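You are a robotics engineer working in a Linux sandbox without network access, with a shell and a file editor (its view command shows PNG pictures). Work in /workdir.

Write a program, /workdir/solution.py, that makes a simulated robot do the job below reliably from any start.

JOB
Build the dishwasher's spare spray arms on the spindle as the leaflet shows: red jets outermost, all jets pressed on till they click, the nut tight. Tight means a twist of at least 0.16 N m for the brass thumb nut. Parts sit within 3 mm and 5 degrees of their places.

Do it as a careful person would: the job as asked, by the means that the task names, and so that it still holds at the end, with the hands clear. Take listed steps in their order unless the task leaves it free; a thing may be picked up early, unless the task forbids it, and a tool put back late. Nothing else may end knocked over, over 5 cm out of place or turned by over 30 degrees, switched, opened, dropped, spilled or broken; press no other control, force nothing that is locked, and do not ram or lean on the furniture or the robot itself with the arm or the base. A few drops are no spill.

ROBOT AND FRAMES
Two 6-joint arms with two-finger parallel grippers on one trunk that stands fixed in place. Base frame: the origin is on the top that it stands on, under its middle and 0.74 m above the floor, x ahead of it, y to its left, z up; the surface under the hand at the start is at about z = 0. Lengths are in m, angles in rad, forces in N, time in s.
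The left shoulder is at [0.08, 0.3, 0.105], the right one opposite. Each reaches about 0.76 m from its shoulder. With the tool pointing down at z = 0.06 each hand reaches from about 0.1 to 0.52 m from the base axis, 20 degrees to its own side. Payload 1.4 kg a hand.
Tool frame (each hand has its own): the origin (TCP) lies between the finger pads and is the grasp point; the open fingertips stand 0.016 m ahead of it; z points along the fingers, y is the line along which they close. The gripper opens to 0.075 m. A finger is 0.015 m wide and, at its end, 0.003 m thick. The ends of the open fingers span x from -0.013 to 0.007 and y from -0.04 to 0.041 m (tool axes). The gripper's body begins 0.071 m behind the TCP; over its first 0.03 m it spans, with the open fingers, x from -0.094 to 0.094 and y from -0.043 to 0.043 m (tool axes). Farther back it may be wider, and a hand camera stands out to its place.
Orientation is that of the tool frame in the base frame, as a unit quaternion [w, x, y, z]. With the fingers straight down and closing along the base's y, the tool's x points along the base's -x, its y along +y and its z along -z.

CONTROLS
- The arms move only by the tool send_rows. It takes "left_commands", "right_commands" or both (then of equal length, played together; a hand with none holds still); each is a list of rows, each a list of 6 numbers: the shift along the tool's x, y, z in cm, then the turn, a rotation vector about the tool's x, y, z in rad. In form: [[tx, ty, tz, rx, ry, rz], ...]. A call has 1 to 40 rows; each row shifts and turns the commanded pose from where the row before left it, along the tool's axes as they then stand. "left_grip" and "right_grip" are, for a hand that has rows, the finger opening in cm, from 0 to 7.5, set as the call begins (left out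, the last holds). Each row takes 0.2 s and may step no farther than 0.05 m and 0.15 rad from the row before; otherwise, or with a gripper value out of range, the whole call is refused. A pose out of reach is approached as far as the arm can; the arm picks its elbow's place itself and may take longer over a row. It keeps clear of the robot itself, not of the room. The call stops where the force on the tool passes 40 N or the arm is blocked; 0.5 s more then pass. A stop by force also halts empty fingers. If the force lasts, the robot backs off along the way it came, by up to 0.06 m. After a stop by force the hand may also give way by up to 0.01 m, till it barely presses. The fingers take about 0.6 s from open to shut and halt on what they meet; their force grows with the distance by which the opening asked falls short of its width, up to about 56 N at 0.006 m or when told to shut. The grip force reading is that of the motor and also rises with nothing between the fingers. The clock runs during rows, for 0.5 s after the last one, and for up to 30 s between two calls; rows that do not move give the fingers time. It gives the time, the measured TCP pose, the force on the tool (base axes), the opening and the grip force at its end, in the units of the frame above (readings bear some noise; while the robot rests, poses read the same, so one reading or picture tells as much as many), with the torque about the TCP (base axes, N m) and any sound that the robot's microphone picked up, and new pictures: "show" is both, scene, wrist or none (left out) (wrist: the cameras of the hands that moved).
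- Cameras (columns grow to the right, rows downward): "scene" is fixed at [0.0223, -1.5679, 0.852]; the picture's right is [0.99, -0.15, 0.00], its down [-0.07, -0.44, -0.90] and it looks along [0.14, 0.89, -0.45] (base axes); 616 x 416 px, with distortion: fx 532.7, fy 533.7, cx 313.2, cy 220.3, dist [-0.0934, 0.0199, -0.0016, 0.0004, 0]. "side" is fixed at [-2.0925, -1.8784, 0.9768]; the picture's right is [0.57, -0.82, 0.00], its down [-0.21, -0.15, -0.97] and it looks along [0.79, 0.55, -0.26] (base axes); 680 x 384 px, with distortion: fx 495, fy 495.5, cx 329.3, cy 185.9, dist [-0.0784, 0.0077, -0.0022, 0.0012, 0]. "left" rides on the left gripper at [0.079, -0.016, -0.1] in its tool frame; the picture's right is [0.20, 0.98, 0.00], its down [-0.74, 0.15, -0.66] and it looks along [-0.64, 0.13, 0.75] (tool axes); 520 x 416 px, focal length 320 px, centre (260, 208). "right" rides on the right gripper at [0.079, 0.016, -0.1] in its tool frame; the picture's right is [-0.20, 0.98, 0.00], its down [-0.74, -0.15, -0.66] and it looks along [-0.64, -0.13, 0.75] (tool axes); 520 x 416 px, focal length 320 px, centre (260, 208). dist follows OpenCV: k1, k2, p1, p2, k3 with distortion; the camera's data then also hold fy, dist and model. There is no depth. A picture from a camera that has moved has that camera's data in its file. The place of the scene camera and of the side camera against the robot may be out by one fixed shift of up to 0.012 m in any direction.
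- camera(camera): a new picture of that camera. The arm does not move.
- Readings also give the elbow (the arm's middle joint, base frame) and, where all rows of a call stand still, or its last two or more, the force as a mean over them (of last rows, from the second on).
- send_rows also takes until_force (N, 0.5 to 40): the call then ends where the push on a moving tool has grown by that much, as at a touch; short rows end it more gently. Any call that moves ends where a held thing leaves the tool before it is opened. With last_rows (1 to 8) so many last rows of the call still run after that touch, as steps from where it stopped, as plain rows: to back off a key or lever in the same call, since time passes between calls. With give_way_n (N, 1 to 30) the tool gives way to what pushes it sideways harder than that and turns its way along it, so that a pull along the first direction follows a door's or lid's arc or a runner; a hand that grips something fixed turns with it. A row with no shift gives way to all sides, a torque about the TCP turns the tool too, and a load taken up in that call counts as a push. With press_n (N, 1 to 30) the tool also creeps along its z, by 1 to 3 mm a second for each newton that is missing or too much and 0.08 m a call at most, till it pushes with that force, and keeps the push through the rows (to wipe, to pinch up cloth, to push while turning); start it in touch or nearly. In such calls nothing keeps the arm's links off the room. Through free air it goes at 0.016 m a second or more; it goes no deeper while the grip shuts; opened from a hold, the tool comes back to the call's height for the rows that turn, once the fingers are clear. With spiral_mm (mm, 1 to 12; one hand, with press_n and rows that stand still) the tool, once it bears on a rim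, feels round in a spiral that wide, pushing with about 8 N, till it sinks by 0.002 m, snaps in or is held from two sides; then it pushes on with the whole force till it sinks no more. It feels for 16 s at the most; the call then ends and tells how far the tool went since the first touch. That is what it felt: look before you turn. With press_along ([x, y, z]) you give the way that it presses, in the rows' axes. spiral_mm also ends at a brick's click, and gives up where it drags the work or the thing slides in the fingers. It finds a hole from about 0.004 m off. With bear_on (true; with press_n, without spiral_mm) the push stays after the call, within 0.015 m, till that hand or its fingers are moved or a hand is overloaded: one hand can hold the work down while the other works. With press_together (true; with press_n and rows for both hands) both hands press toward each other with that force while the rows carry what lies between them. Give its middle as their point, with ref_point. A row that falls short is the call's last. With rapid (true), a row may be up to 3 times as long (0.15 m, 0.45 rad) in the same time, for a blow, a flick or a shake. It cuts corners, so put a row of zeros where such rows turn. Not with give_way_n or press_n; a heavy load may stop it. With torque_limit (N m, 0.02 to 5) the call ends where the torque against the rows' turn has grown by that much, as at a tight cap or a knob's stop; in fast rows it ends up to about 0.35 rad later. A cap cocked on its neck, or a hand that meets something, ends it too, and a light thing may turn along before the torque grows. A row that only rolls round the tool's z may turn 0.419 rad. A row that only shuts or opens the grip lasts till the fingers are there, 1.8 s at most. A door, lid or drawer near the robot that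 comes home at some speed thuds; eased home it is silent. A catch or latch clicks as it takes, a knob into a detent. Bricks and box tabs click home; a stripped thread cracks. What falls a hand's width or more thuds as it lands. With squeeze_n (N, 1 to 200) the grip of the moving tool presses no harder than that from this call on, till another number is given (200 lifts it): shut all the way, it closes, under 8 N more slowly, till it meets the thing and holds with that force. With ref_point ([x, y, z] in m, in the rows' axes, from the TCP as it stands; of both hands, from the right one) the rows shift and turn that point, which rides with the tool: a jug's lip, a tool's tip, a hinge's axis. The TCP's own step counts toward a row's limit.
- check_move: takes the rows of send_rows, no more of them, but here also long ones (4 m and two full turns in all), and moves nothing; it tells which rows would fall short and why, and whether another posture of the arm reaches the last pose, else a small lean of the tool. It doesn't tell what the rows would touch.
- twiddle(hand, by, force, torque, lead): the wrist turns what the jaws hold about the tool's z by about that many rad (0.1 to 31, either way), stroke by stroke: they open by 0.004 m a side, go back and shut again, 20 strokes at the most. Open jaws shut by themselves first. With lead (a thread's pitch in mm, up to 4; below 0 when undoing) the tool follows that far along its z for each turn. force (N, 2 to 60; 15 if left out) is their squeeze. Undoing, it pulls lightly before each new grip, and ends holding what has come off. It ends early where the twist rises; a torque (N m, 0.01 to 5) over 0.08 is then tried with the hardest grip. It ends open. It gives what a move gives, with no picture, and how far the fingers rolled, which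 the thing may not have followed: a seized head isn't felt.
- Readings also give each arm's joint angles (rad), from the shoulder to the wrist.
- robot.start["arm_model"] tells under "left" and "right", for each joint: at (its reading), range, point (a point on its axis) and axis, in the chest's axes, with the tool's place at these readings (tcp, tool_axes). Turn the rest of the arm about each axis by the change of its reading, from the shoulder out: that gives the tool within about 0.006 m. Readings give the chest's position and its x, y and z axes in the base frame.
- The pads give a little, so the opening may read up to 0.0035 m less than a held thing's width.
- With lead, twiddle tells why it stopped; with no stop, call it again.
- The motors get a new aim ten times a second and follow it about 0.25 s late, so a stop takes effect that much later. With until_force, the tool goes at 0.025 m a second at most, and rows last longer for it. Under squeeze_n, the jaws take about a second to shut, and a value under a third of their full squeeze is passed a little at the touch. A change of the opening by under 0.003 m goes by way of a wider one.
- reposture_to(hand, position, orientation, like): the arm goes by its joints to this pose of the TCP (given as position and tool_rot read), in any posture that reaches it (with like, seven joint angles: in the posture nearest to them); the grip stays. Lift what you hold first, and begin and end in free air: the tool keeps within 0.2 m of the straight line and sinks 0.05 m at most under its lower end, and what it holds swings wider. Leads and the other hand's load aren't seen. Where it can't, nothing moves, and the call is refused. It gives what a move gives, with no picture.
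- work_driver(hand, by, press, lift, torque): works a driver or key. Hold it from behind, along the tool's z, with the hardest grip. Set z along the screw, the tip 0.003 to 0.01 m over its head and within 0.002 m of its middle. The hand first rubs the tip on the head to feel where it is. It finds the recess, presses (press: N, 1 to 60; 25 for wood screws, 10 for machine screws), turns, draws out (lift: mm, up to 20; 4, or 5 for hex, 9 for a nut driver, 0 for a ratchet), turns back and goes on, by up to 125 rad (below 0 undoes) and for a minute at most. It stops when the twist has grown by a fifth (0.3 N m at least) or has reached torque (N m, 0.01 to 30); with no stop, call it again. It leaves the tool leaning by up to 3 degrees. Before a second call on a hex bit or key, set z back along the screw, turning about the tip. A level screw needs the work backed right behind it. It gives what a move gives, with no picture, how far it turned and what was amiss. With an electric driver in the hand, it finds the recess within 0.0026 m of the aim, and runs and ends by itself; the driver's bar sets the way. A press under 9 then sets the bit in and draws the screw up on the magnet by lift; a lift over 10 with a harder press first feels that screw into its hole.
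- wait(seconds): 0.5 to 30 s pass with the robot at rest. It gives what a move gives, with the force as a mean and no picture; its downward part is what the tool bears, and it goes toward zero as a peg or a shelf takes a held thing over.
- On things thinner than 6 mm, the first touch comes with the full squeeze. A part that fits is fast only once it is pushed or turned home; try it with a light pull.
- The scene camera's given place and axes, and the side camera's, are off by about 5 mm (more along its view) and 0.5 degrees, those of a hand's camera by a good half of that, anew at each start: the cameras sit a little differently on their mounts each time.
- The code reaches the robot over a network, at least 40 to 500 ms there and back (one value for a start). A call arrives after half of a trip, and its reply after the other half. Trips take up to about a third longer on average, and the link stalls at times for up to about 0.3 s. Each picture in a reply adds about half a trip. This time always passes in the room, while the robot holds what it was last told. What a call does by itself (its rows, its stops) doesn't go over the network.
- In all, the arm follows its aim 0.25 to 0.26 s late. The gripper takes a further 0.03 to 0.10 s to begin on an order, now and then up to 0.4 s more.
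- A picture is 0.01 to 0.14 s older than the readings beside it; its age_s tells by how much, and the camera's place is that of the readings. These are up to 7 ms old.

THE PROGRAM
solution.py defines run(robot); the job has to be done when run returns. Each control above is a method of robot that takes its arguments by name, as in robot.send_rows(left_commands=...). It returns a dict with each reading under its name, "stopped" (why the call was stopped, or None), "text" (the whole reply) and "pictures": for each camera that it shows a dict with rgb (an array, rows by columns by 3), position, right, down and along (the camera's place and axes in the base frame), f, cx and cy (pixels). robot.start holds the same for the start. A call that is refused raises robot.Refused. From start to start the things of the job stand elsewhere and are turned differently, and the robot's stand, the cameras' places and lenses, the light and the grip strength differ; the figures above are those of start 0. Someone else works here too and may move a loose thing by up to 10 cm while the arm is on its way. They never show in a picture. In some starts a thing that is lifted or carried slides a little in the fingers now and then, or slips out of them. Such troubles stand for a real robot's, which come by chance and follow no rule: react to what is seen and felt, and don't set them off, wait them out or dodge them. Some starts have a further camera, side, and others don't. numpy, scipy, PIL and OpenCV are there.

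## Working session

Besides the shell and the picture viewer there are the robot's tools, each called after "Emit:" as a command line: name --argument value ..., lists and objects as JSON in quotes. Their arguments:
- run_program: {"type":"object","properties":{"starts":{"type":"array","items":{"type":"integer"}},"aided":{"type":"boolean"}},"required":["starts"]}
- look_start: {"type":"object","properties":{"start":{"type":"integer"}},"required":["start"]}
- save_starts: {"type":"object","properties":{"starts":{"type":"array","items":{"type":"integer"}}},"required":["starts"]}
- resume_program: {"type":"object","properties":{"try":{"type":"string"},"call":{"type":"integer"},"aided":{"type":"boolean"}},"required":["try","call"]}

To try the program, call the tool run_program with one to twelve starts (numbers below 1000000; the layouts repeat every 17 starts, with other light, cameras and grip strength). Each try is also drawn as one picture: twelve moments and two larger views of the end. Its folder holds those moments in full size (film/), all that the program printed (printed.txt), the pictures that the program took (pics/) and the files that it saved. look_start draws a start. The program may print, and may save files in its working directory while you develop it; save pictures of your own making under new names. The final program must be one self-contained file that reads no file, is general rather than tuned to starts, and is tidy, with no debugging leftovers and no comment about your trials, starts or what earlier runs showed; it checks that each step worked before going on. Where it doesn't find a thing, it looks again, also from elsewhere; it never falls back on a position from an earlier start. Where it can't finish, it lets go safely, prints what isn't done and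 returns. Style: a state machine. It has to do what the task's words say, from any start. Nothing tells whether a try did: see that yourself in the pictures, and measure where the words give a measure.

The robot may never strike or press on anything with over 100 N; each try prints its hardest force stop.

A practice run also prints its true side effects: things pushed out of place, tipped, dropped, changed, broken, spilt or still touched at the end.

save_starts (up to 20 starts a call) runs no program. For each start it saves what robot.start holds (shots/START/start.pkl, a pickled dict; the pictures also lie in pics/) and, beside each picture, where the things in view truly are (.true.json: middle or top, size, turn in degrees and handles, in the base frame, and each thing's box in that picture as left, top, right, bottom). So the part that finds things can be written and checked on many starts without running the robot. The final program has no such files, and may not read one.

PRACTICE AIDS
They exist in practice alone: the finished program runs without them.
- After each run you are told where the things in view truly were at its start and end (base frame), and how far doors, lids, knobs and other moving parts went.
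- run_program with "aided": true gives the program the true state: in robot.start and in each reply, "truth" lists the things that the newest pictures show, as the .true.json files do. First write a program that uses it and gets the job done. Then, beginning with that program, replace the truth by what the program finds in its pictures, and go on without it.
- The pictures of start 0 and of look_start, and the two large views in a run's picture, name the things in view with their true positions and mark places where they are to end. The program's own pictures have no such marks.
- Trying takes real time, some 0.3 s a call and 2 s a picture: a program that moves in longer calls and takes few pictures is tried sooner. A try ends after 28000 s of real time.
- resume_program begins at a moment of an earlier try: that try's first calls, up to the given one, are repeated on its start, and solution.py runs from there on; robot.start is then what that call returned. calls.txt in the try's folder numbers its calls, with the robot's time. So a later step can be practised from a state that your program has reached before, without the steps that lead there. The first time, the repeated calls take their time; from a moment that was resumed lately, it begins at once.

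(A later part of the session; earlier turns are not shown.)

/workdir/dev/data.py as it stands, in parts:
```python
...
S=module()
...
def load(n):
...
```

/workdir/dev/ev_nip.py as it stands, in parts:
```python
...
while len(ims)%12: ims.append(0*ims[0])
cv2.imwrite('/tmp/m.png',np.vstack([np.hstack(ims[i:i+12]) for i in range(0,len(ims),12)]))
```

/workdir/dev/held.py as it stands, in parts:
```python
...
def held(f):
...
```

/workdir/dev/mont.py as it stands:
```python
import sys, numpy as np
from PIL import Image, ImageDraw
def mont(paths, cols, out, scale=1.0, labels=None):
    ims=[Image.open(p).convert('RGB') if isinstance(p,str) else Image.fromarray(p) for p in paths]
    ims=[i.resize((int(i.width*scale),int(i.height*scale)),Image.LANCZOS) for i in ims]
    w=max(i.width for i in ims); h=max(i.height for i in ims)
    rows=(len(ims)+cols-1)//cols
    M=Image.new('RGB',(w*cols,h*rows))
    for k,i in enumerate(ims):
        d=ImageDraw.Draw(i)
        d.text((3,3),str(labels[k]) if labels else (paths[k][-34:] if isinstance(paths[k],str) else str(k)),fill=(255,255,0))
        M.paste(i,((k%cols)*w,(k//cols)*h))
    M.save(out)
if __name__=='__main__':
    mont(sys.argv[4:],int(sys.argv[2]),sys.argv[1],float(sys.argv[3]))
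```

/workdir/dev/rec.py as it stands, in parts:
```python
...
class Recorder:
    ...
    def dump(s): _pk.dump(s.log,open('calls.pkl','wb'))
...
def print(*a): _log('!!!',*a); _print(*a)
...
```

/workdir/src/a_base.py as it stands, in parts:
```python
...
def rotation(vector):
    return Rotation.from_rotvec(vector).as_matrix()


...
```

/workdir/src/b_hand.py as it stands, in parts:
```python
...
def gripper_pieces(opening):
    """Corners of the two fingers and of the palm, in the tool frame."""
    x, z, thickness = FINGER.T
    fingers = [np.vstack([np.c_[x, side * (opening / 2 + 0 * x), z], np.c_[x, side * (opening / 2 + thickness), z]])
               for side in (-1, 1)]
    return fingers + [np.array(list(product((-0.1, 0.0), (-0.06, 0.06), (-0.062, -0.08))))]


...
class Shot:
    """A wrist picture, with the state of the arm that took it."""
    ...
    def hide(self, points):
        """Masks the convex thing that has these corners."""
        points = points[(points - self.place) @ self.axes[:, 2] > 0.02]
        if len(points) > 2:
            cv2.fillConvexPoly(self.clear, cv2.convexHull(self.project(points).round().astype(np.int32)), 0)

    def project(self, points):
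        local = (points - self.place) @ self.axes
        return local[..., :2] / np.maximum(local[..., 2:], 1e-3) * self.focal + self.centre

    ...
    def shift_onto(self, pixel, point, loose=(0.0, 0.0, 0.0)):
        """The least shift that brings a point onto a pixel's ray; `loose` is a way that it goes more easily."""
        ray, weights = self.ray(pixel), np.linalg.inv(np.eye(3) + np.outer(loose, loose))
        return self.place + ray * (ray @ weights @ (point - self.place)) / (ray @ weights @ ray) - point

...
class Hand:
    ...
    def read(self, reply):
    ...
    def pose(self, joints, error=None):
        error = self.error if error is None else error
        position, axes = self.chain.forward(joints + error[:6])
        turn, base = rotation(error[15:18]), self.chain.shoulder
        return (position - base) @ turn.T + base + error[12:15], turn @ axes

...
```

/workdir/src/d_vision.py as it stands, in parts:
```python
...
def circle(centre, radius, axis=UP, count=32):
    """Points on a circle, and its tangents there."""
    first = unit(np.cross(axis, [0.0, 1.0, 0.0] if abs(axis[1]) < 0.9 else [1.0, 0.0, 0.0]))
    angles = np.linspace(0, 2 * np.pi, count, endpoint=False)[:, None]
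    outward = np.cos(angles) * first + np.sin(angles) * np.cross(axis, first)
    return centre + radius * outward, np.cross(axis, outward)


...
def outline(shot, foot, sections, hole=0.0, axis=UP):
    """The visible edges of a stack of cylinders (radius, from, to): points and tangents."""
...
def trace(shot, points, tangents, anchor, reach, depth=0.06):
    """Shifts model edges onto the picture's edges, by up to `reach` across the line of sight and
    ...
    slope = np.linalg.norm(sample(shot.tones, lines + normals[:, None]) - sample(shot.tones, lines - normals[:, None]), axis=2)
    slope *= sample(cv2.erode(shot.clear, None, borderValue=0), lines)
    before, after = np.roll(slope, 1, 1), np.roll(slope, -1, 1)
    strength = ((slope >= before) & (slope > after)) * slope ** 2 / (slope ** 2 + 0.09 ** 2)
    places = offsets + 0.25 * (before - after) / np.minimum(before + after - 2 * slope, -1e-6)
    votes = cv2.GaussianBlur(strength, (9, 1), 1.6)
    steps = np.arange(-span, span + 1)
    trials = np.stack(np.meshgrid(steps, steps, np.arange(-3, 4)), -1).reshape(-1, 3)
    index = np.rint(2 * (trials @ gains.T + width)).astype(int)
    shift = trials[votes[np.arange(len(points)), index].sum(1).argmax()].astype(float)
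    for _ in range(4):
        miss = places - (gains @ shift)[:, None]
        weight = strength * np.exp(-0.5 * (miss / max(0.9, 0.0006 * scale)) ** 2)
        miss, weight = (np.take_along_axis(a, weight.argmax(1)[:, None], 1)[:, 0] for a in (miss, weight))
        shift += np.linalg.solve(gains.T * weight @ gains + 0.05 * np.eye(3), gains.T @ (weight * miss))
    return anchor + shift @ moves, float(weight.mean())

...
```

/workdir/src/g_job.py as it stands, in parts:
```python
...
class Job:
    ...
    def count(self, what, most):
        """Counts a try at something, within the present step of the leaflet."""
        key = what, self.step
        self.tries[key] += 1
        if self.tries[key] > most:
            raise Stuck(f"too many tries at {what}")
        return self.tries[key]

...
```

```bash
cd /workdir && head -n 280 src/g_job.py
```

```text
# ---------------------------------------------------------------------------- the job

# Joint postures that together show the bench in reach of a hand; the last is out of the other's way.
SURVEY = np.array([
    [0.0, -0.4, 2.0, 1.1, 1.2, -1.3], [0.8, 0.0, 1.7, 1.4, 1.9, -1.6], [0.7, -0.1, 1.8, 1.35, 1.6, 0.0],
    [0.7, -0.6, 2.1, 1.1, 1.9, 1.2], [0.9, 0.4, 1.0, 1.4, 1.9, 0.9], [0.4, 0.4, 1.2, 1.3, 1.4, 1.3],
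    [0.4, 0.2, 1.4, 1.4, 1.3, 1.7], [0.7, 0.2, 1.4, 1.3, 1.2, 1.8], [0.6, -0.1, 1.6, 1.4, 1.3, 1.9],
    [0.3, -0.3, 1.9, 1.4, 1.2, 1.5], [-0.2, 0.0, 1.7, 1.3, 1.1, 1.4], [-0.5, 0.4, 1.1, 1.2, 1.2, 1.8],
    [-0.6, 0.2, 1.1, 1.4, 1.2, 1.9], [-0.7, 0.1, 1.4, 1.4, 1.2, 1.8], [-1.1, -0.3, 1.9, 1.4, 1.1, 1.7],
    [-1.0, -0.2, 1.7, 1.4, 1.2, 1.3], [-1.3, -0.4, 2.0, 1.4, 1.3, 1.8], [-1.4, -0.1, 1.8, 1.4, 1.3, 1.0],
    [-0.9, -0.2, 1.8, 1.4, 1.57, 0.0]])
PARK = SURVEY[-1]
JOINT_STEP = 0.14
AWKWARD = 2.5            # a carry that costs more is better made by way of a free spot


class Stuck(Exception):
    """The job can't go on."""


class Job:
    """The state machine. Each state is a method that returns the next one."""

    def __init__(self, robot):
        self.robot = robot
        self.hands = [Hand(robot, side) for side in ("right", "left")]
        self.bench = Bench(self.hands)
        self.hand = self.hands[0]        # the one at work
        self.window = {}                 # for each hand, a picture masked by its open fingers only
        self.plan = None
        self.hold = None                 # of the part in the hand
        self.cleared = set()             # things that need no moving aside
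        self.doubted = []                # places where a hand came and did not see its part
        self.wanted = None               # weights over the bench of where to search
        self.turning = None
        self.nut = None                  # where its foot is, on the thread
        self.lead = np.zeros(3)          # how far the hand is sent beyond it
        self.tight = False
        self.tries = Counter()

    def run(self):
        state = self.survey
        while state is not None:
            try:
                state = state()
            except (Halted, self.robot.Refused) as reason:
                print("stopped:", reason)
                state = self.recover if state != self.give_up else None
            except Stuck as reason:
                print("can't go on:", reason)
                state = self.give_up if state != self.give_up else None
        undone = [kind.name for kind in PARTS if self.bench.missing(kind)] + ["tightening the nut"] * (not self.tight)
        print("not done: " + ", ".join(undone) if undone else "done")

    @property
    def step(self):
        return len(self.bench.stack) + len(self.bench.jets)

    def count(self, what, most):
        """Counts a try at something, within the present step of the leaflet."""
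        key = what, self.step
        self.tries[key] += 1
        if self.tries[key] > most:
            raise Stuck(f"too many tries at {what}")
        return self.tries[key]

    # -- moving and looking

    def use(self, hand):
        """Makes this the hand at work, with the other one out of its way."""
        if hand is not self.hand:
            self.park()
            self.hand = hand

    def park(self):
        if np.abs(self.hand.aim - PARK).max() > 0.01:
            self.travel(joints=PARK, opening=OPEN)

    def travel(self, pose=None, joints=None, opening=None):
        """Takes the hand up, across, and down to a pose (or to a posture in the open)."""
        hand, obstacles = self.hand, Obstacles(self.bench, self.hand)
        up = column(Body(hand, hand.opening, self.hold), obstacles, *hand.planned(hand.aim), hand.aim)
        body = Body(hand, hand.opening if opening is None else opening, self.hold)
        corners = route(body, obstacles, up[-1], joints if pose is None else column(body, obstacles, *pose)[-1])
        if corners is None:
            raise Halted("no clear way")
        if len(up) > 1:
            hand.glide(up[1:])
        hand.sag = hand.sag / 2
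        legs = [polyline([a, b], JOINT_STEP) for a, b in zip(corners, corners[1:]) if a is not b]
        path = np.vstack([np.vstack([leg, leg[-1]]) for leg in legs])
        hand.follow(path, rest=1, opening=opening)
        if pose is not None:
            hand.settle(*pose, sideways=0.004, upright=0.003, tries=2, spacing=0.01)

    def held_corners(self):
        position, axes = self.hand.now()
        return None if self.hold is None else position + self.hold.corners() @ axes.T

    def look(self):
        shot = self.hand.shot()
        self.bench.observe(shot, self.held_corners())
        return shot.locate()

    def look_at(self, points, weights):
        """Takes a picture from where it shows the most of these points."""
        view = plan_view(self.bench, self.window, points, weights, self.count("looking", 60))
        if view is None:
            raise Stuck("no place to look from")
        self.use(view[0])
        self.travel(joints=view[1], opening=OPEN)
        return self.look()

    def rise(self, opening):
        """Lets go, and goes straight up as far as is needed and possible."""
        hand = self.hand
        hand.grip(opening)
        self.hold = None
        hand.glide(column(Body(hand, opening), Obstacles(self.bench, hand), *hand.planned(hand.aim), hand.aim), 6)

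    def measure_hold(self, shot, loose):
        """Corrects the hold by where a picture shows the part. Gives the shift, or None if it isn't seen."""
        hold, kind = self.hold, self.hold.kind
        position, axes = self.hand.pose(shot.prepare().joints)
        upward = axes @ hold.axes[:, 2]
        top = position + axes @ hold.foot + kind.height * upward
        if kind.is_jet:
            pixel, contrast = find_dot(shot, top, kind.hole, 0.005)
            seen = contrast > 0.04
        else:
            fitted, quality = trace_part(shot, kind, top, 0.006, upward)
            pixel, seen = shot.project(fitted), quality > 0.45
        if not seen:
            return None
        shift = shot.shift_onto(pixel, top, loose)
        hold.foot = hold.foot + shift @ axes
        if kind.is_arm:
            yaw = hold.yaw(axes)
            found, score = bar_yaw(shot, kind, top + shift, yaw + np.radians(np.arange(-20, 20, 0.4)))
            if score > 0.4:
                hold.axes = hold.axes @ rotation((found - yaw) * UP)
        return shift

    def sight_goal(self, shot):
        """Where the held part's foot has to go, as this hand sees it from close by."""
        bench, goal = self.bench, self.plan.goal
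        if goal.nipple:
            (arm, distance), top = goal.nipple, bench.nipple(*goal.nipple)
            pixel, swing = find_nipple(shot, arm, top), 15 * distance * level(bench.yaws[arm] + np.pi / 2)
            return top - NIPPLE * UP + (0 if pixel is None else shot.shift_onto(pixel, top, swing))
        foot, last = bench.axis(self.hold.kind.seat), bench.spindle.sightings[-1]
        if last.joints is not shot.joints:
            return foot
        return foot + shot.shift_onto(last.bearing * shot.focal + shot.centre, bench.spindle.top + last.lift * UP)

    def holds(self, kind):
        return -0.004 < self.hand.opening - 2 * kind.radius < 0.002

    def held_foot(self):
        position, axes = self.hand.now()
        return position + axes @ self.hold.foot

    def over_goal(self, height, offset=0.0):
        """The tool's pose that has the held part's foot this far above its goal."""
        return self.hold.tool_pose(self.plan.goal.foot + height * UP + offset, self.plan.place_yaw)

    def feeler(self, what):
        """A small shift of the aim, another one each time that this has failed."""
        failures = self.tries[what, self.step]
        return 0.002 * (0, 1, -1)[failures % 3] * level(heading_of(self.hand.now()[1]))

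    # -- states: finding out

    def survey(self):
        self.count("the survey", 3)
        for hand in self.hands:
            if np.abs(hand.aim - hand.chain.home).max() < 0.05:
                lifts = hand.now()[0] + np.array([[0, 0, 0.02], [0, 0, 0.04], [-0.01, 0, 0.06]])
                hand.follow(hand.solve(lifts, tool_axes(0.0, np.array([0.05, 0.2, 0.35])), hand.joints)[0])
                hand.anchor()
        self.hands[1].follow(polyline([self.hands[1].aim, PARK], JOINT_STEP))
        shots = []
        for hand in self.hands:
            for posture in SURVEY:
                hand.follow(polyline([hand.aim, posture], JOINT_STEP), rest=2)
                shots.append(hand.shot())
            self.window[hand] = copy(shots[-1]).prepare()
            self.window[hand].clear = cv2.erode(self.window[hand].clear, np.ones((41, 41)), borderValue=0)
        return self.choose if self.bench.survey(shots) else self.survey

    def search(self):
        """Looks where a part is most likely to be, and wherever no picture has shown the bench yet."""
        points = self.bench.axis(0) + BENCH_GRID
        if self.wanted is None:
            self.wanted = self.bench.unseen + 0.02
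            if self.doubted:
                self.wanted += 4 * np.exp(-(np.linalg.norm((points - self.doubted[-1])[:, :2], axis=1) / 0.1) ** 2)
            self.wanted *= (np.min([np.linalg.norm(points - h.chain.shoulder, axis=1) for h in self.hands], 0) < 0.66) & \
                (points[:, 0] > 0.03)
        shot = self.look_at(points, self.wanted)
        self.wanted *= np.where(shot.shows(points), 0.15, 1)
        self.wanted *= np.where(replace(self.window[self.hand], place=shot.place, axes=shot.axes).shows(points), 0.6, 1)
        return self.choose

    def choose(self):
        """Decides what comes next."""
        bench = self.bench
        kind = next((kind for kind in PARTS if bench.missing(kind)), None)
        if kind is None:
            return self.inspect if self.tight else self.reach_nut
        if not bench.loose(kind):
            return self.search
        if kind is WIDE and any(len(bench.loose(k)) < bench.missing(k) for k in PARTS) and self.tries["stocktaking"] < 8:
            self.tries["stocktaking"] += 1
            return self.search
        self.wanted = None
        self.count("the " + kind.name, 40)
        if kind is WIDE and self.plan_clearing():
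            return self.fetch
        tolerance = 0.035 if kind in (BUSH, NUT) else 0.15
        astray = [arm for arm in bench.yaws if abs(bench.astray(arm)) > tolerance and self.tries[arm, kind] < 4]
        later = bench.foreseen(kind) if astray else bench
        self.plan = plan_fitting(later, bench.loose(kind)[:bench.missing(kind)], goals_for(later, kind))
        if self.plan.cost > AWKWARD:
            relay = plan_relay(bench, self.plan.thing, self.plan.goal.nipple)
            if relay is not None and relay.cost < self.plan.cost:
                self.plan = relay
                return self.fetch
        if self.plan.cost == np.inf:
            yaws = plan_unblocking(bench, [self.plan.thing])
            if yaws is None:
                raise Stuck(f"no hand can get at the {kind.name}")
            self.turning = max(((arm, yaws[arm] - bench.yaws[arm]) for arm in yaws), key=lambda turn: abs(turn[1]))
            return self.turn_arm
        if astray:
            self.tries[astray[0], kind] += 1
            self.turning = astray[0], bench.astray(astray[0])
            return self.turn_arm
        return self.fetch

    def plan_clearing(self):
        """Plans to move aside a part that the arms would hinder once they are on. False if there is none."""
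        for kind in PARTS[PARTS.index(WIDE) + 1:]:
            later = self.bench.foreseen(kind)
            things = [thing for thing in self.bench.loose(kind)[:kind.count] if thing not in self.cleared]
            plans = carries(later, things, goals_for(later, kind)) if things else {}
            for thing in things:
                cost = min(plan.cost for plan in plans.values() if plan.thing is thing)
                self.plan = plan_relay(self.bench, thing) if cost > AWKWARD else None
                if self.plan is not None and self.plan.cost < cost + 1:
                    return True
                self.cleared.add(thing)
        return False

    # -- states: carrying

    def fetch(self):
        """Goes above the part, and makes sure that it still lies there."""
        plan, thing = self.plan, self.plan.thing
        self.use(plan.hand)
        top, yaw = thing.top.copy(), thing.yaw
        self.travel(plan.hold.tool_pose(thing.foot + HOVER * UP, plan.pick_yaw), opening=plan.opening)
        shot = self.look()
        if not thing.seen_in(shot.joints) and all(np.linalg.norm(top - place) > 0.01 for place in self.doubted):
            print(f"the {thing.kind.name} isn't where it was")
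            self.doubted.append(top)
            self.bench.strike_off(thing)
            return self.choose
        joints = self.hand.solve(*plan.hold.tool_pose(thing.foot, plan.pick_yaw))[0]
        clear = Obstacles(self.bench, self.hand, thing).clearance(*Body(self.hand, plan.opening).at(joints))
        if np.linalg.norm(thing.top - top) > 0.005 or abs(wrap(thing.yaw - yaw, np.pi)) > 0.1 or clear < 0.001:
            return self.choose
        return self.grasp

    def grasp(self):
        hand, plan, thing = self.hand, self.plan, self.plan.thing
        position, axes = plan.hold.tool_pose(thing.foot, plan.pick_yaw)
        hand.settle(position + (thing.kind.height - thing.kind.grip + 0.002) * UP, axes, 0.002, 0.003, tries=2)
```

```bash
cd /workdir && tail -n +281 src/g_job.py; cat dev/held.py; cat dev/data.py
```

```text
        if hand.settle(position, axes, 0.0012)[2] < 0.004:
            hand.grip(0)
        self.bench.strike_off(thing)
        if not self.holds(thing.kind):
            print(f"the fingers didn't get the {thing.kind.name}")
            self.doubted.append(thing.top)
            self.rise(plan.opening)
            self.look()
            return self.choose
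        position, axes = hand.now()
        self.hold = replace(plan.hold, foot=(thing.foot - position) @ axes * [1, 0, 1],
                            axes=axes.T @ rotation(plan.pick_yaw * UP))
        self.measure_hold(hand.shot(), 0.8 * UP)
        return self.carry

    def carry(self):
        """Brings the part above its goal, and looks at both."""
        self.count("carrying", 30)
        plan, kind = self.plan, self.hold.kind
        if plan.goal.nipple:
            plan.goal.foot = self.bench.nipple(*plan.goal.nipple) - NIPPLE * UP
        cost, plan.place_yaw = place_options(self.bench, self.hand, [self.hold], plan.goal)[0]
        if cost == np.inf:
            return self.find_spot
        planned = plan.goal.foot
        self.travel(self.over_goal(plan.goal.hover))
        shot = self.look()
        if not self.holds(kind):
            return self.recover
        shift = self.measure_hold(shot, 2 * UP)
        if plan.goal.aside:
            return self.put_down
        if shift is None:
            print(f"the {kind.name} has shifted in the fingers")
            return self.find_spot
        plan.goal.foot = self.sight_goal(shot)
        if np.linalg.norm(plan.goal.foot - planned) > 0.01:
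            return self.carry
        return self.press if kind.is_jet else self.start_nut if kind is NUT else self.thread

    def find_spot(self):
        """The part can't be fitted as it is held, so it is to be put down."""
        for spot in free_spots(self.bench, self.hold.kind):
            if place_options(self.bench, self.hand, [self.hold], spot)[0][0] < np.inf:
                self.plan.goal = spot
                return self.carry
        raise Stuck("no free spot on the mat")

    def put_down(self):
        kind, foot = self.hold.kind, self.plan.goal.foot
        self.hand.settle(*self.over_goal(0.0), 0.003, 0.0012, tries=2, spacing=0.004)
        self.rise(2 * kind.radius + ROOMY)
        self.look()
        if all(np.linalg.norm(thing.foot - foot) > 0.02 for thing in self.bench.loose(kind)):
            self.doubted.append(foot)
        return self.choose

    # -- states: fitting

    def thread(self):
        """Lowers a part over the spindle's tip and shoulder to its seat."""
        hand, kind, bench = self.hand, self.hold.kind, self.bench
        feeler = self.feeler("threading")
        hand.settle(*self.over_goal(SPINDLE_TIP + 0.004 - kind.seat, feeler), 0.001, 0.003)
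        for z in (0.102, 0.092, kind.seat + 0.003):
            for offset in [feeler, *(0.0015 * level(np.arange(4) * np.pi / 2))]:
                sag = hand.sag
                if hand.settle(*self.over_goal(z - kind.seat, offset), 0.002, 0.003, tries=2)[2] < 0.004:
                    break
                hand.sag = sag
            else:
                print(f"the {kind.name} doesn't slide down")
                return self.back_off("threading")
        if not self.holds(kind):
            return self.recover
        bench.stack.append(kind)
        if kind.is_arm:
            bench.yaws[kind] = self.plan.place_yaw
        self.rise(2 * kind.radius + ROOMY)
        return self.check_stack

    def back_off(self, what):
        """Lifts a part that didn't go on, for another try; each third time, it is put down and gripped anew."""
        self.hand.glide(self.hand.line(*self.over_goal(self.plan.goal.hover), 0.005))
        return self.carry if self.count(what, 11) % 3 else self.find_spot

    def check_stack(self):
        """Makes sure by a picture that the last part sits on the spindle."""
        bench, shot = self.bench, self.look()
        top = bench.axis(bench.stack[-1].seat + bench.stack[-1].height)
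        for _ in range(3):
            if bench.spindle.seen_in(shot.joints):
                return self.choose
            shot = self.look_at(circle(top, 0.02, count=8)[0] + 0.01 * UP, np.ones(8))
        if not bench.spindle.seen_in(shot.joints):
            print(f"the {bench.stack[-1].name} isn't on the spindle")
            bench.yaws.pop(bench.stack.pop(), None)
            self.doubted.append(top)
        return self.choose

    def press(self):
        """Presses a jet onto its nipple till it clicks."""
        hand, kind, feeler = self.hand, self.hold.kind, self.feeler("pressing")
        hand.heard.clear()
        hand.settle(*self.over_goal(NIPPLE + 0.003, feeler), 0.001, 0.002)
        for depth in np.arange(0.002, 0.025, 0.004):
            if not hand.hears("snap"):
                hand.glide(hand.line(*self.over_goal(-depth, feeler), 0.002), calming=3)
        if not hand.hears("snap"):
            print(f"the {kind.name} didn't click")
            return self.back_off("pressing")
        self.bench.jets[self.plan.goal.nipple] = kind
        hand.glide(hand.line(*hand.now(), 0.005))
        self.rise(2 * kind.radius + ROOMY)
        self.look()
        return self.choose

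    def turn_arm(self):
        """Turns an arm on the spindle, with a finger on each side of its bar."""
        bench, (arm, angle) = self.bench, self.turning
        self.count("turning the arms", 20)
        for angle in np.clip(angle, -0.8, 0.8) * np.array([1, 0.5, 0.25]):
            if (found := plan_turn(bench, arm, angle)) is not None:
                break
        else:
            print(f"no hand can turn the {arm.name} just now")
            return self.choose
        (hand, hold), target, foot = found, bench.yaws[arm] + angle, bench.axis(arm.seat)
        self.use(hand)
        planned, width = bench.yaws[arm], 2 * arm.half_width
        self.travel(hold.tool_pose(foot + 0.03 * UP, planned), opening=width + ROOMY)
        self.look()
        if abs(bench.yaws[arm] - planned) > 0.06:
            return self.choose
        hand.settle(*hold.tool_pose(foot, bench.yaws[arm]), 0.002, 0.002, tries=2)
        arc = np.linspace(bench.yaws[arm], target, int(abs(angle) / 0.04) + 3)
        hand.glide(hand.solve(*hold.tool_pose(foot, np.r_[[arc[0]] * 3, arc]), hand.aim)[0], opening=width + 0.002)
        hand.settle(*hold.tool_pose(foot, target), 0.001, 0.003, tries=2)
        bench.yaws[arm] = target
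        self.rise(width + ROOMY)
        self.look()
        return self.choose

    def nut_arc(self, hold, foot, turn):
        """Joint waypoints that take the hand round the nut, to this far clockwise from a stroke's beginning."""
        done = wrap(self.plan.place_yaw - hold.yaw(self.hand.planned(self.hand.aim)[1]))
        turns = np.linspace(done, turn, int(abs(turn - done) / 0.12) + 2)[1:]
        return self.hand.solve(*hold.tool_pose(foot, self.plan.place_yaw - turns))[0]

    def start_nut(self):
        """Presses the nut lightly on the spindle's tip, and turns it till the thread takes it."""
        hand, feeler, on_tip = self.hand, self.feeler("starting the nut"), SPINDLE_TIP - NUT.seat
        hand.settle(*self.over_goal(on_tip + 0.004, feeler), 0.0008, 0.002)
        hand.glide(hand.line(*self.over_goal(on_tip - 0.008, feeler), 0.002), calming=3)
        foot = self.plan.goal.foot + feeler
        hand.follow(self.nut_arc(self.hold, foot + (on_tip - 0.013) * UP, YAWS[STROKE]), rest=1)
        if (self.held_foot() - foot)[2] > NUT_CATCHES + 0.003 - NUT.seat:
            print("the thread didn't take the nut")
            hand.follow(self.nut_arc(self.hold, foot + (on_tip - 0.004) * UP, -0.1))
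            return self.back_off("starting the nut")
        self.nut = (self.held_foot() + self.plan.goal.foot) / 2
        self.nut[2] = foot[2] + NUT_CATCHES - NUT.seat
        self.bench.stack.append(NUT)
        self.hold = None
        hand.glide(hand.line(*hand.now(), 0.005))
        return self.screw

    def reach_nut(self):
        """Brings the open fingers round the nut on its thread again."""
        plan = self.plan
        self.use(plan.hand)
        self.travel(plan.hold.tool_pose(self.nut + 0.02 * UP, plan.place_yaw), opening=2 * NUT.radius + ROOMY)
        self.hand.settle(*plan.hold.tool_pose(self.nut, plan.place_yaw))
        return self.screw

    def regrip_nut(self):
        """Opens, goes back to a stroke's beginning, and learns how far the hand trails on that way."""
        hand, hold = self.hand, self.plan.hold
        hand.follow(np.vstack([[hand.aim] * 3, self.nut_arc(hold, self.nut + self.lead, 0.0)]), rest=1,
                    opening=2 * NUT.radius + ROOMY)
        position, axes = hand.now()
        miss = position + axes @ hold.foot - self.nut
        self.lead = np.clip(self.lead - 0.4 * miss, -0.005, 0.005)
        return miss

    def screw(self):
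        """Runs the nut down by one stroke, with a grip that slips when it bears."""
        hand = self.hand
        self.count("screwing the nut down", 45)
        self.nut[2] = max(self.plan.goal.foot[2], self.nut[2] - NUT_PITCH * YAWS[STROKE] / (2 * np.pi))
        self.regrip_nut()
        stroke = self.nut_arc(self.plan.hold, self.nut, YAWS[STROKE])
        hand.follow(np.vstack([[hand.aim] * 5, stroke]), rest=1, opening=0, squeeze_n=35)
        if not self.holds(NUT):
            raise Halted("the fingers lost the nut")
        return self.tighten if hand.twist > 0.24 else self.screw

    def tighten(self):
        """Turns the nut on with the full grip, a little at a time, till the twist is well over what is asked."""
        self.regrip_nut()
        self.hand.grip(0)
        for turn in np.arange(0.055, 1.1, 0.055):
            self.hand.follow(self.nut_arc(self.plan.hold, self.nut, turn), rest=2)
            if self.hand.twist > 0.45:
                self.tight = True
                self.rise(2 * NUT.radius + ROOMY)
                return self.check_stack
        return self.screw

    # -- states: ending

    def inspect(self):
        """A last look at how the arms stand."""
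        bench = self.bench
        for arm in bench.yaws:
            for _ in range(3):
                if arm not in bench.arms_seen:
                    self.look_at(np.array([bench.nipple(arm, d) + 0.012 * UP for d in arm.nipples]), np.ones(len(arm.nipples)))
            if abs(bench.astray(arm)) > 0.05 and self.tries[arm, None] < 4:
                self.tries[arm, None] += 1
                self.turning = arm, bench.astray(arm)
                return self.turn_arm
        self.park()
        return None

    def recover(self):
        """After a stop or a slip: finds out what the hand holds, and goes on from there."""
        self.count("recovering", 10)
        if self.bench.spindle is None:
            return self.survey
        self.hand.sag = np.zeros(6)
        if self.hold is not None and self.holds(self.hold.kind):
            return self.carry
        if self.hold is not None:
            print(f"the {self.hold.kind.name} has slipped from the fingers")
            self.doubted.append(self.held_foot())
        self.rise(min(OPEN, max(self.hand.opening + SNUG, 0.03)))
        self.look()
        return self.choose

    def give_up(self):
        """Puts down what the hand holds, and takes it clear."""
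        self.tries.clear()
        if self.hold is not None:
            self.find_spot()
            self.carry()
            self.put_down()
        if self.bench.spindle is not None:
            self.rise(min(OPEN, self.hand.opening + SNUG))
            self.park()
        return None


def run(robot):
    Job(robot).run()
"""collects the pictures of held parts from dev runs -> list of dicts"""
import sys; sys.path.insert(0,'dev')
from runs import *
def held(f):
    T=open(f+'/log.txt').read().split('\n'); info={}; plan=None; first=None
    for l in T:
        if l.startswith('   plan'): plan=l
        m=re.match(r'\s+held #(\d+) shift (.*?) foot \[(.*?)\]',l)
        if m:
            kind=[k for k in S.PARTS if k.name in plan][0]; tilt=float(re.search(r'tilt ([\d.]+)',plan)[1])
            info[int(m[1])]=kind,tilt,np.array(m[3].split(),float)/1e3,(None if m[2]=='None' else np.array(m[2][1:-1].split(),float)/1e3)
    J=job_at(f)
    for n,st,s,truth,p in pictures(f,J.hands):
        if n not in info: continue
        kind,tilt,foot,shift=info[n]; pos,ax=s.hand.pose(s.joints); c=pos+ax@foot+kind.height/2*S.UP
        C=[t for t in truth if KN.get(t['name']) is kind]; t=min(C,key=lambda t:np.linalg.norm(t['centre']-c)) if C else None
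        yield dict(f=f,n=n,st=st,shot=s,kind=kind,tilt=tilt,foot=foot,shift=shift,truth=t)
import sys,glob,pickle,os,importlib.util
os.environ.setdefault('OMP_NUM_THREADS','1')
sys.path.insert(0,'dev')
import numpy as np,cv2
from mont import mont
np.set_printoptions(precision=2,suppress=True,linewidth=220)
def module():
    src=''.join(open(f).read() for f in sorted(glob.glob('src/*.py'))); name=f'/tmp/sol_{os.getpid()}.py'; open(name,'w').write(src)
    spec=importlib.util.spec_from_file_location('sol',name); m=importlib.util.module_from_spec(spec); sys.modules['sol']=m; spec.loader.exec_module(m); return m
S=module()
KIND={'slide ring':'ring','wide wash arm':'wide','spacer bush':'bush','thin rinse arm':'thin','brass thumb nut':'nut','wash jet':'blue','drive jet':'red','rinse jet':'yellow'}
class Fake:
    class Refused(Exception): pass
    def __init__(s,st): s.start=st
def folder(n): return (glob.glob(f'runs/023_start{n}')+glob.glob(f'runs/024_start{n}'))[0]
def truth(n):
    log=pickle.load(open(folder(n%17)+'/calls.pkl','rb')); T={}
    for _,_,d in log:
        for t in d.get('truth',[]):
            k=[k for k in T if k[0]==t['name'] and np.hypot(k[1]-t['centre'][0],k[2]-t['centre'][1])<.012]
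            if k: del T[k[0]]
            T[(t['name'],*t['centre'][:2])]=t
    T=list(T.values()); tag=[t for t in T if t['name']=='push pin']; y=tag[0]['centre'][1]-.385; X={'rack tag':.474,'top rail':.369,'spray face':.269,'shot glass rack':.369}; x=[t['centre'][0]-X[t['name']] for t in T if t['name'] in X][0]
    out=[(KIND[t['name']],np.array(t['centre'][:2]+[t['foot_top_z'][1]]),np.radians(t['yaw']),t['tilt']) for t in T if t['name'] in KIND]
    return out+[('spindle',np.array([.3887+x,-.0602+y,.009]),0,0)]
def load(n):
    f=folder(n); log=pickle.load(open(f+'/calls.pkl','rb')); sh=pickle.load(open(f+'/shots.pkl','rb')); fake=Fake(log[0][2])
    H={s:S.Hand(fake,s) for s in('right','left')}; P=sorted(p for p in glob.glob(f+'/pics/*.png') if '/000_' not in p); assert len(P)==len(sh)
    shots=[]
    for p,(side,q,w,k,_) in zip(P,sh):
        h=H[side]; pic=log[k][2]['pictures'][side]; ax=h.picture_axes(pic)@h.mount[1].T; qr=h.chain.inverse(pic['position']-ax@h.mount[0],ax,q)[0]; e=(qr-q)/np.radians([0.2,0.05,0.03,0.06,0.12,0.07])
        shots.append(S.Shot(h,cv2.imread(p)[...,::-1].copy(),qr+h.bending(qr)-S.PLAY*np.clip(e,-1,1),w,pic['f'],np.array([259.5,207.5])).locate())
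    return H,shots
```

```bash
cd /workdir && mkdir -p bak && cp -r src bak/src_027 && python3 - <<'E'
import re
def sub(f,a,b,n=1):
    s=open(f).read(); assert s.count(a)>=1,(f,a); assert n!=1 or s.count(a)==1,(f,a,s.count(a)); open(f,'w').write(s.replace(a,b))
sub('src/d_vision.py','index = np.rint(2 * (trials @ gains.T + width)).astype(int)','index = np.rint(2 * (trials @ gains.T + width)).astype(int).clip(0, len(offsets) - 1)')
E
cat > dev/ed.py <<'E'
def sub(f,a,b):
    f='/workdir/src/'+f; s=open(f).read(); assert s.count(a)==1,(f,a,s.count(a)); open(f,'w').write(s.replace(a,b))
E
cat > dev/ev_held.py <<'E'
import sys; sys.path.insert(0,'dev')
from held import *
out=[]
for f in sorted(glob.glob('runs/027_*')):
    for h in held(f):
        s=h['shot']; out.append(dict(f=f,n=h['n'],st=h['st'],kind=h['kind'].name,tilt=h['tilt'],foot=h['foot'],shift=h['shift'],truth=h['truth'],rgb=s.rgb,opening=s.opening,focal=s.focal,place=s.place,axes=s.axes,pose=s.hand.pose(s.joints)))
pickle.dump(out,open('/tmp/held027.pkl','wb')); print(len(out))
E
python3 dev/ev_held.py; ls -la /tmp/held027.pkl
```

```text
477
-rw-r--r-- 1 agent agent 309894269 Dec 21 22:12 /tmp/held027.pkl
```

```bash
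cd /workdir && cat > dev/ev_held2.py <<'E'
import sys; sys.path.insert(0,'dev')
from runs import *
D=pickle.load(open('/tmp/held027.pkl','rb')); K={k.name:k for k in S.PARTS}
def mk(d):
    s=S.Shot(None,d['rgb'],None,d['opening'],d['focal'],np.array([259.5,207.5]),d['place'],d['axes'])
    s.tones=np.log(cv2.GaussianBlur(s.rgb.astype(np.float32),(0,0),0.6)+10); s.clear=np.ones(s.rgb.shape[:2],np.float32)
    p,R=d['pose']
    for piece in S.gripper_pieces(s.opening): s.hide(piece@R.T+p)
    return s
def jet_edges(s,kind,top,axis,var):
    R=kind.radius
    secs=var(R)
    return S.outline(s,top,secs,kind.hole,axis)
VARS={'a':lambda R:[(R,-.0145,-.008),(.92*R,-.008,-.004),(.55*R,-.0004,0)],
      'b':lambda R:[(R,-.0145,-.004),(.55*R,-.0004,0)],
      'c':lambda R:[(R,-.015,-.0045)]}
if __name__=='__main__':
  res={v:[] for v in VARS}; old=[]
  for d in D:
    kind=K[d['kind']]
    if not kind.is_jet or d['shift'] is None: continue
    s=mk(d); p,R=d['pose']; prior=d['foot']-d['shift']; prior[1]=0
    top=p+R@prior+kind.height*S.UP
    old.append([d['tilt'],d['st']=='grasp',kind.radius*1e3,*(d['foot']-prior)*1e3])
    for v,var in VARS.items():
        e=S.outline(s,top,var(kind.radius),kind.hole if v!='c' else 0)
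        fit,q=S.trace(s,*e,top,.005,.03)
        sh=s.shift_onto(s.project(fit),top,0.8*S.UP if d['st']=='grasp' else 2*S.UP)@R
        res[v].append([*sh*1e3,q,(np.linalg.norm(fit-s.place)-np.linalg.norm(top-s.place))*1e3])
  old=np.array(old)
  for t in sorted(set(old[:,0])):
    m=(old[:,0]==t)
    print('tilt',t,m.sum(),'old mean',old[m,3:].mean(0),'sd',old[m,3:].std(0))
    for v in VARS:
        r=np.array(res[v])[m]; print('     ',v,'mean',r.mean(0),'sd',r.std(0),'minq %.2f'%r[:,3].min(),'max|y| %.1f'%np.abs(r[:,1]).max())
E
python3 dev/ev_held2.py
```

```text
tilt 0.0 27 old mean [-0.1   0.06 -0.14] sd [0.38 0.35 0.46]
      a mean [-0.09  0.02 -0.49  0.75 -0.12] sd [0.2  0.36 0.66 0.08 2.94] minq 0.50 max|y| 0.9
      b mean [-0.08  0.02 -0.4   0.74  0.18] sd [0.2  0.32 0.66 0.06 2.91] minq 0.56 max|y| 0.8
      c mean [ 0.16 -0.07 -0.23  0.7   1.18] sd [0.64 1.7  1.53 0.1  3.21] minq 0.44 max|y| 4.1
tilt 0.15 138 old mean [-0.19  0.06 -0.24] sd [0.36 0.34 0.51]
      a mean [-0.16  0.03 -0.48  0.8   1.59] sd [0.21 0.42 0.56 0.04 2.56] minq 0.53 max|y| 3.0
      b mean [-0.16  0.13 -0.43  0.8   2.03] sd [0.22 0.34 0.56 0.04 2.57] minq 0.57 max|y| 1.2
      c mean [-0.22  0.04 -0.73  0.74  2.06] sd [0.44 0.78 1.06 0.05 2.93] minq 0.45 max|y| 4.1
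tilt 0.3 96 old mean [-0.27 -0.02 -0.32] sd [0.53 0.71 0.69]
      a mean [-0.16  0.01 -0.41  0.8   3.17] sd [0.43 0.71 0.81 0.05 3.27] minq 0.61 max|y| 3.1
      b mean [-0.15 -0.02 -0.38  0.8   3.5 ] sd [0.47 0.75 0.98 0.05 3.2 ] minq 0.63 max|y| 3.1
      c mean [-0.24 -0.12 -0.66  0.71  0.81] sd [0.81 1.24 1.51 0.05 4.45] minq 0.49 max|y| 4.1
tilt 0.45 61 old mean [-0.14 -0.45 -0.19] sd [0.82 1.74 0.95]
      a mean [-0.27  0.09 -0.46  0.75  2.86] sd [0.89 0.87 1.31 0.13 3.18] minq 0.23 max|y| 3.4
      b mean [-0.24  0.06 -0.42  0.76  2.75] sd [0.81 1.1  1.28 0.12 2.74] minq 0.29 max|y| 5.0
      c mean [-0.3  -0.02 -0.49  0.68  1.79] sd [0.84 1.33 1.4  0.1  5.2 ] minq 0.23 max|y| 5.8
tilt 0.6 20 old mean [-0.59 -0.1  -0.48] sd [1.39 1.69 1.53]
      a mean [-0.17  0.06 -0.24  0.77  1.27] sd [0.88 0.56 1.1  0.05 2.78] minq 0.63 max|y| 1.4
      b mean [-0.16 -0.16 -0.19  0.77  1.99] sd [0.89 0.42 1.1  0.05 2.71] minq 0.63 max|y| 1.4
      c mean [-0.7  -0.3  -0.91  0.69 -1.06] sd [1.33 1.11 1.68 0.05 4.15] minq 0.63 max|y| 2.9
tilt 0.72 8 old mean [ 0.31 -2.1   0.19] sd [0.93 2.75 0.51]
      a mean [-0.59  0.29 -0.65  0.7   3.48] sd [0.56 0.78 0.52 0.04 2.17] minq 0.63 max|y| 2.1
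      b mean [-0.22  0.1  -0.31  0.68  1.83] sd [0.55 1.27 0.48 0.04 4.8 ] minq 0.64 max|y| 2.3
      c mean [-1.14 -0.15 -1.19  0.67 -0.96] sd [1.11 0.9  1.06 0.02 6.49] minq 0.62 max|y| 1.5
```

```bash
cd /workdir && cat > dev/ev_held3.py <<'E'
from ev_held2 import *
ims=[]
for d in D:
    kind=K[d['kind']]
    if not kind.is_jet or d['shift'] is None: continue
    s=mk(d); p,R=d['pose']; prior=d['foot']-d['shift']; prior[1]=0
    top=p+R@prior+kind.height*S.UP
    e=S.outline(s,top,VARS['a'](kind.radius),kind.hole)
    fit,q=S.trace(s,*e,top,.005,.03)
    sh=s.shift_onto(s.project(fit),top,0.8*S.UP if d['st']=='grasp' else 2*S.UP)@R
    if abs(sh[1])>.0013 or q<.6 or np.abs(sh).max()>.0025:
        c=s.project(top-.006*S.UP).astype(int); im=cv2.resize(cv2.getRectSubPix(s.rgb,(70,70),tuple(map(float,c))),None,fx=3,fy=3,interpolation=cv2.INTER_CUBIC)
        for u in s.project(e[0]+fit-top): cv2.circle(im,tuple(((u-c+34.5+.5)*3-.5).round().astype(int)),1,(0,255,0),-1)
        cv2.putText(im,'%s #%d %s'%(d['f'][-2:],d['n'],d['st'][:2]),(2,12),0,.45,(255,255,255)); cv2.putText(im,'q%.2f %s t%s'%(q,(sh*1e3).round(1),d['truth']['tilt'] if d['truth'] else '-'),(2,205),0,.42,(255,255,255))
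        ims.append(im[...,::-1])
print(len(ims))
while len(ims)%7: ims.append(0*ims[0])
cv2.imwrite('/tmp/m.png',np.vstack([np.hstack(ims[i:i+7]) for i in range(0,len(ims),7)]))
E
python3 dev/ev_held3.py
```

```text
24
```

View /tmp/m.png

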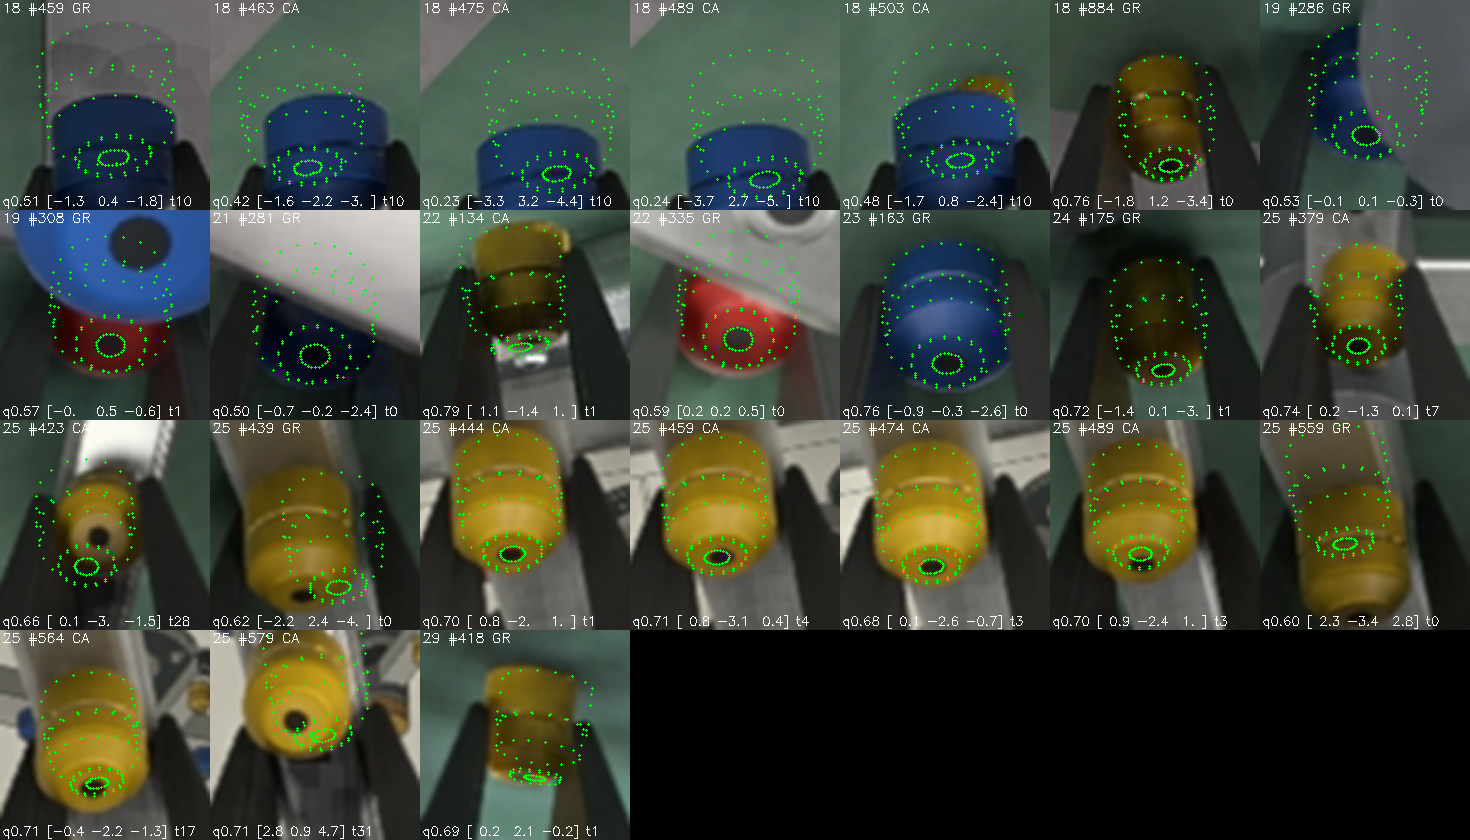

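```bash
cd /workdir && cat > dev/ev_held4.py <<'E'
from ev_held2 import *
import time
def secs(kind):
    R=kind.radius
    if kind.is_jet: return VARS['a'](R)
    if kind is S.NUT: return [(0.0094,-.015,-.010),(R,-.010,0)]
    return [(R,-kind.height,0)]
rows=[]
P=np.array([0,-.15,.15,-.3,.3,-.45,.45])
for d in D:
    kind=K[d['kind']]
    if d['st']!='carry': continue
    s=mk(d); p,R=d['pose']; prior=d['foot']-(0 if d['shift'] is None else d['shift'])
    top=p+R@prior+kind.height*S.UP; piv=p+R@S.GRASP_POINT; qs=[]
    for a in P:
        T=S.rotation(a*R[:,1]); t=piv+T@(top-piv); ax=T@S.UP
        fit,q=S.trace(s,*S.outline(s,t,secs(kind),kind.hole,ax),t,.006,.03); qs.append(q)
    qs=np.array(qs); tt=d['truth']['tilt'] if d['truth'] else -1
    rows.append((kind.name,tt,qs))
    if tt>4 or qs.max()-qs[0]>.03 or qs[0]<.6: print(d['f'][-2:],d['n'],kind.name,'tilt',d['tilt'],'true',tt,qs[[5,3,1,0,2,4,6]],'best',P[qs.argmax()],'gain %.2f'%(qs.max()-qs[0]))
for k in K:
    r=np.array([q for n,t,q in rows if n==k and 0<=t<4]); print(k,len(r),r.mean(0)[[5,3,1,0,2,4,6]],r[:,0].min())
E
python3 dev/ev_held4.py
```

```text
/workdir/dev/ev_held4.py:22: RuntimeWarning: Mean of empty slice.
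  r=np.array([q for n,t,q in rows if n==k and 0<=t<4]); print(k,len(r),r.mean(0)[[5,3,1,0,2,4,6]],r[:,0].min())
numpy/_core/_methods.py:144: RuntimeWarning: invalid value encountered in scalar divide
  ret = ret.dtype.type(ret / rcount)
Traceback (most recent call last):
  File "/workdir/dev/ev_held4.py", line 22, in <module>
    r=np.array([q for n,t,q in rows if n==k and 0<=t<4]); print(k,len(r),r.mean(0)[[5,3,1,0,2,4,6]],r[:,0].min())
                                                                         ~~~~~~~~~^^^^^^^^^^^^^^^^^
IndexError: invalid index to scalar variable.
```

```bash
cd /workdir && sed -i "s/!='carry'/!='CARRY'/" dev/ev_held4.py && python3 dev/ev_held4.py
```

```text
18 377 blue wash jet tilt 0.15 true 1 [0.66 0.65 0.84 0.8  0.75 0.67 0.64] best -0.15 gain 0.04
18 463 blue wash jet tilt 0.45 true 10 [0.49 0.45 0.45 0.44 0.48 0.45 0.51] best 0.45 gain 0.07
18 475 blue wash jet tilt 0.45 true 10 [0.31 0.31 0.28 0.31 0.3  0.35 0.36] best 0.45 gain 0.05
18 489 blue wash jet tilt 0.45 true 10 [0.33 0.3  0.27 0.3  0.3  0.34 0.38] best 0.45 gain 0.08
18 503 blue wash jet tilt 0.45 true 10 [0.49 0.47 0.46 0.49 0.49 0.52 0.49] best 0.3 gain 0.03
19 487 yellow rinse jet tilt 0.72 true 0 [0.58 0.59 0.61 0.55 0.63 0.7  0.65] best 0.3 gain 0.15
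21 399 thin rinse arm tilt 0.45 true 20 [0.75 0.78 0.58 0.54 0.5  0.49 0.54] best -0.3 gain 0.24
21 419 thin rinse arm tilt 0.45 true 20 [0.77 0.78 0.59 0.53 0.49 0.51 0.51] best -0.3 gain 0.25
21 440 thin rinse arm tilt 0.45 true 20 [0.75 0.78 0.62 0.56 0.5  0.47 0.52] best -0.3 gain 0.22
21 460 thin rinse arm tilt 0.45 true 17 [0.7  0.78 0.58 0.52 0.48 0.47 0.52] best -0.3 gain 0.26
22 154 yellow rinse jet tilt 0.6 true 1 [0.63 0.64 0.62 0.63 0.69 0.75 0.68] best 0.3 gain 0.12
25 379 yellow rinse jet tilt 0.15 true 7 [0.74 0.75 0.8  0.79 0.73 0.68 0.67] best -0.15 gain 0.01
25 394 yellow rinse jet tilt 0.15 true 5 [0.7  0.74 0.75 0.81 0.76 0.65 0.67] best 0.0 gain 0.00
25 423 yellow rinse jet tilt 0.15 true 28 [0.78 0.76 0.7  0.71 0.65 0.67 0.69] best -0.45 gain 0.07
25 564 yellow rinse jet tilt 0.45 true 17 [0.69 0.72 0.72 0.76 0.68 0.73 0.69] best 0.0 gain 0.00
25 579 yellow rinse jet tilt 0.45 true 31 [0.65 0.66 0.69 0.66 0.66 0.66 0.7 ] best 0.45 gain 0.05
25 594 yellow rinse jet tilt 0.45 true 32 [0.64 0.66 0.61 0.62 0.65 0.56 0.6 ] best -0.3 gain 0.04
25 599 yellow rinse jet tilt 0.45 true 29 [0.65 0.62 0.63 0.64 0.61 0.55 0.61] best -0.45 gain 0.01
25 640 yellow rinse jet tilt 0.15 true 0 [0.65 0.66 0.76 0.72 0.68 0.63 0.61] best -0.15 gain 0.04
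26 247 blue wash jet tilt 0.3 true 9 [0.65 0.72 0.75 0.77 0.72 0.68 0.61] best 0.0 gain 0.00
26 259 blue wash jet tilt 0.3 true 9 [0.66 0.7  0.76 0.77 0.72 0.68 0.63] best 0.0 gain 0.00
26 273 blue wash jet tilt 0.3 true 7 [0.62 0.71 0.77 0.77 0.72 0.68 0.65] best -0.15 gain 0.00
27 165 yellow rinse jet tilt 0.6 true 0 [0.58 0.54 0.58 0.58 0.62 0.7  0.7 ] best 0.3 gain 0.12
28 234 blue wash jet tilt 0.45 true 11 [0.63 0.68 0.75 0.73 0.69 0.65 0.63] best -0.15 gain 0.01
28 247 blue wash jet tilt 0.45 true 10 [0.58 0.65 0.71 0.73 0.7  0.64 0.65] best 0.0 gain 0.00
28 251 blue wash jet tilt 0.45 true 10 [0.65 0.71 0.76 0.76 0.7  0.63 0.66] best -0.15 gain 0.00
28 264 blue wash jet tilt 0.45 true 9 [0.65 0.68 0.73 0.78 0.72 0.65 0.69] best 0.0 gain 0.00
28 278 blue wash jet tilt 0.45 true 5 [0.63 0.68 0.75 0.78 0.74 0.67 0.69] best 0.0 gain 0.00
29 392 yellow rinse jet tilt 0.45 true 6 [0.66 0.65 0.73 0.78 0.73 0.7  0.71] best 0.0 gain 0.00
29 405 yellow rinse jet tilt 0.45 true 5 [0.63 0.65 0.69 0.76 0.73 0.67 0.7 ] best 0.0 gain 0.00
29 423 yellow rinse jet tilt 0.72 true 1 [0.63 0.61 0.59 0.57 0.63 0.65 0.55] best 0.3 gain 0.08
29 491 brass thumb nut tilt 0.45 true 180 [0.57 0.61 0.59 0.79 0.59 0.59 0.57] best 0.0 gain 0.00
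29 501 brass thumb nut tilt 0.45 true 180 [0.58 0.6  0.56 0.71 0.63 0.57 0.55] best 0.0 gain 0.00
29 510 brass thumb nut tilt 0.45 true 180 [0.6  0.61 0.56 0.72 0.6  0.57 0.55] best 0.0 gain 0.00
29 521 brass thumb nut tilt 0.45 true 180 [0.52 0.54 0.53 0.77 0.61 0.5  0.55] best 0.0 gain 0.00
29 590 brass thumb nut tilt 0.3 true 179 [0.59 0.61 0.61 0.72 0.64 0.63 0.59] best 0.0 gain 0.00
slide ring 14 [0.54 0.53 0.59 0.76 0.61 0.52 0.54] 0.6769051211527635
wide wash arm 11 [0.44 0.46 0.51 0.76 0.5  0.44 0.42] 0.7276040461650978
blue wash jet 77 [0.63 0.63 0.74 0.81 0.75 0.67 0.64] 0.7537824200003789
red drive jet 35 [0.64 0.65 0.75 0.82 0.75 0.67 0.66] 0.7679959454816205
spacer bush 11 [0.6  0.65 0.72 0.82 0.7  0.64 0.63] 0.7388920762144962
thin rinse arm 11 [0.49 0.51 0.62 0.74 0.59 0.54 0.5 ] 0.7237221231848059
yellow rinse jet 71 [0.67 0.69 0.74 0.77 0.74 0.7  0.68] 0.5514177567392932
brass thumb nut 11 [0.55 0.58 0.66 0.86 0.63 0.54 0.51] 0.8054240369566704
```

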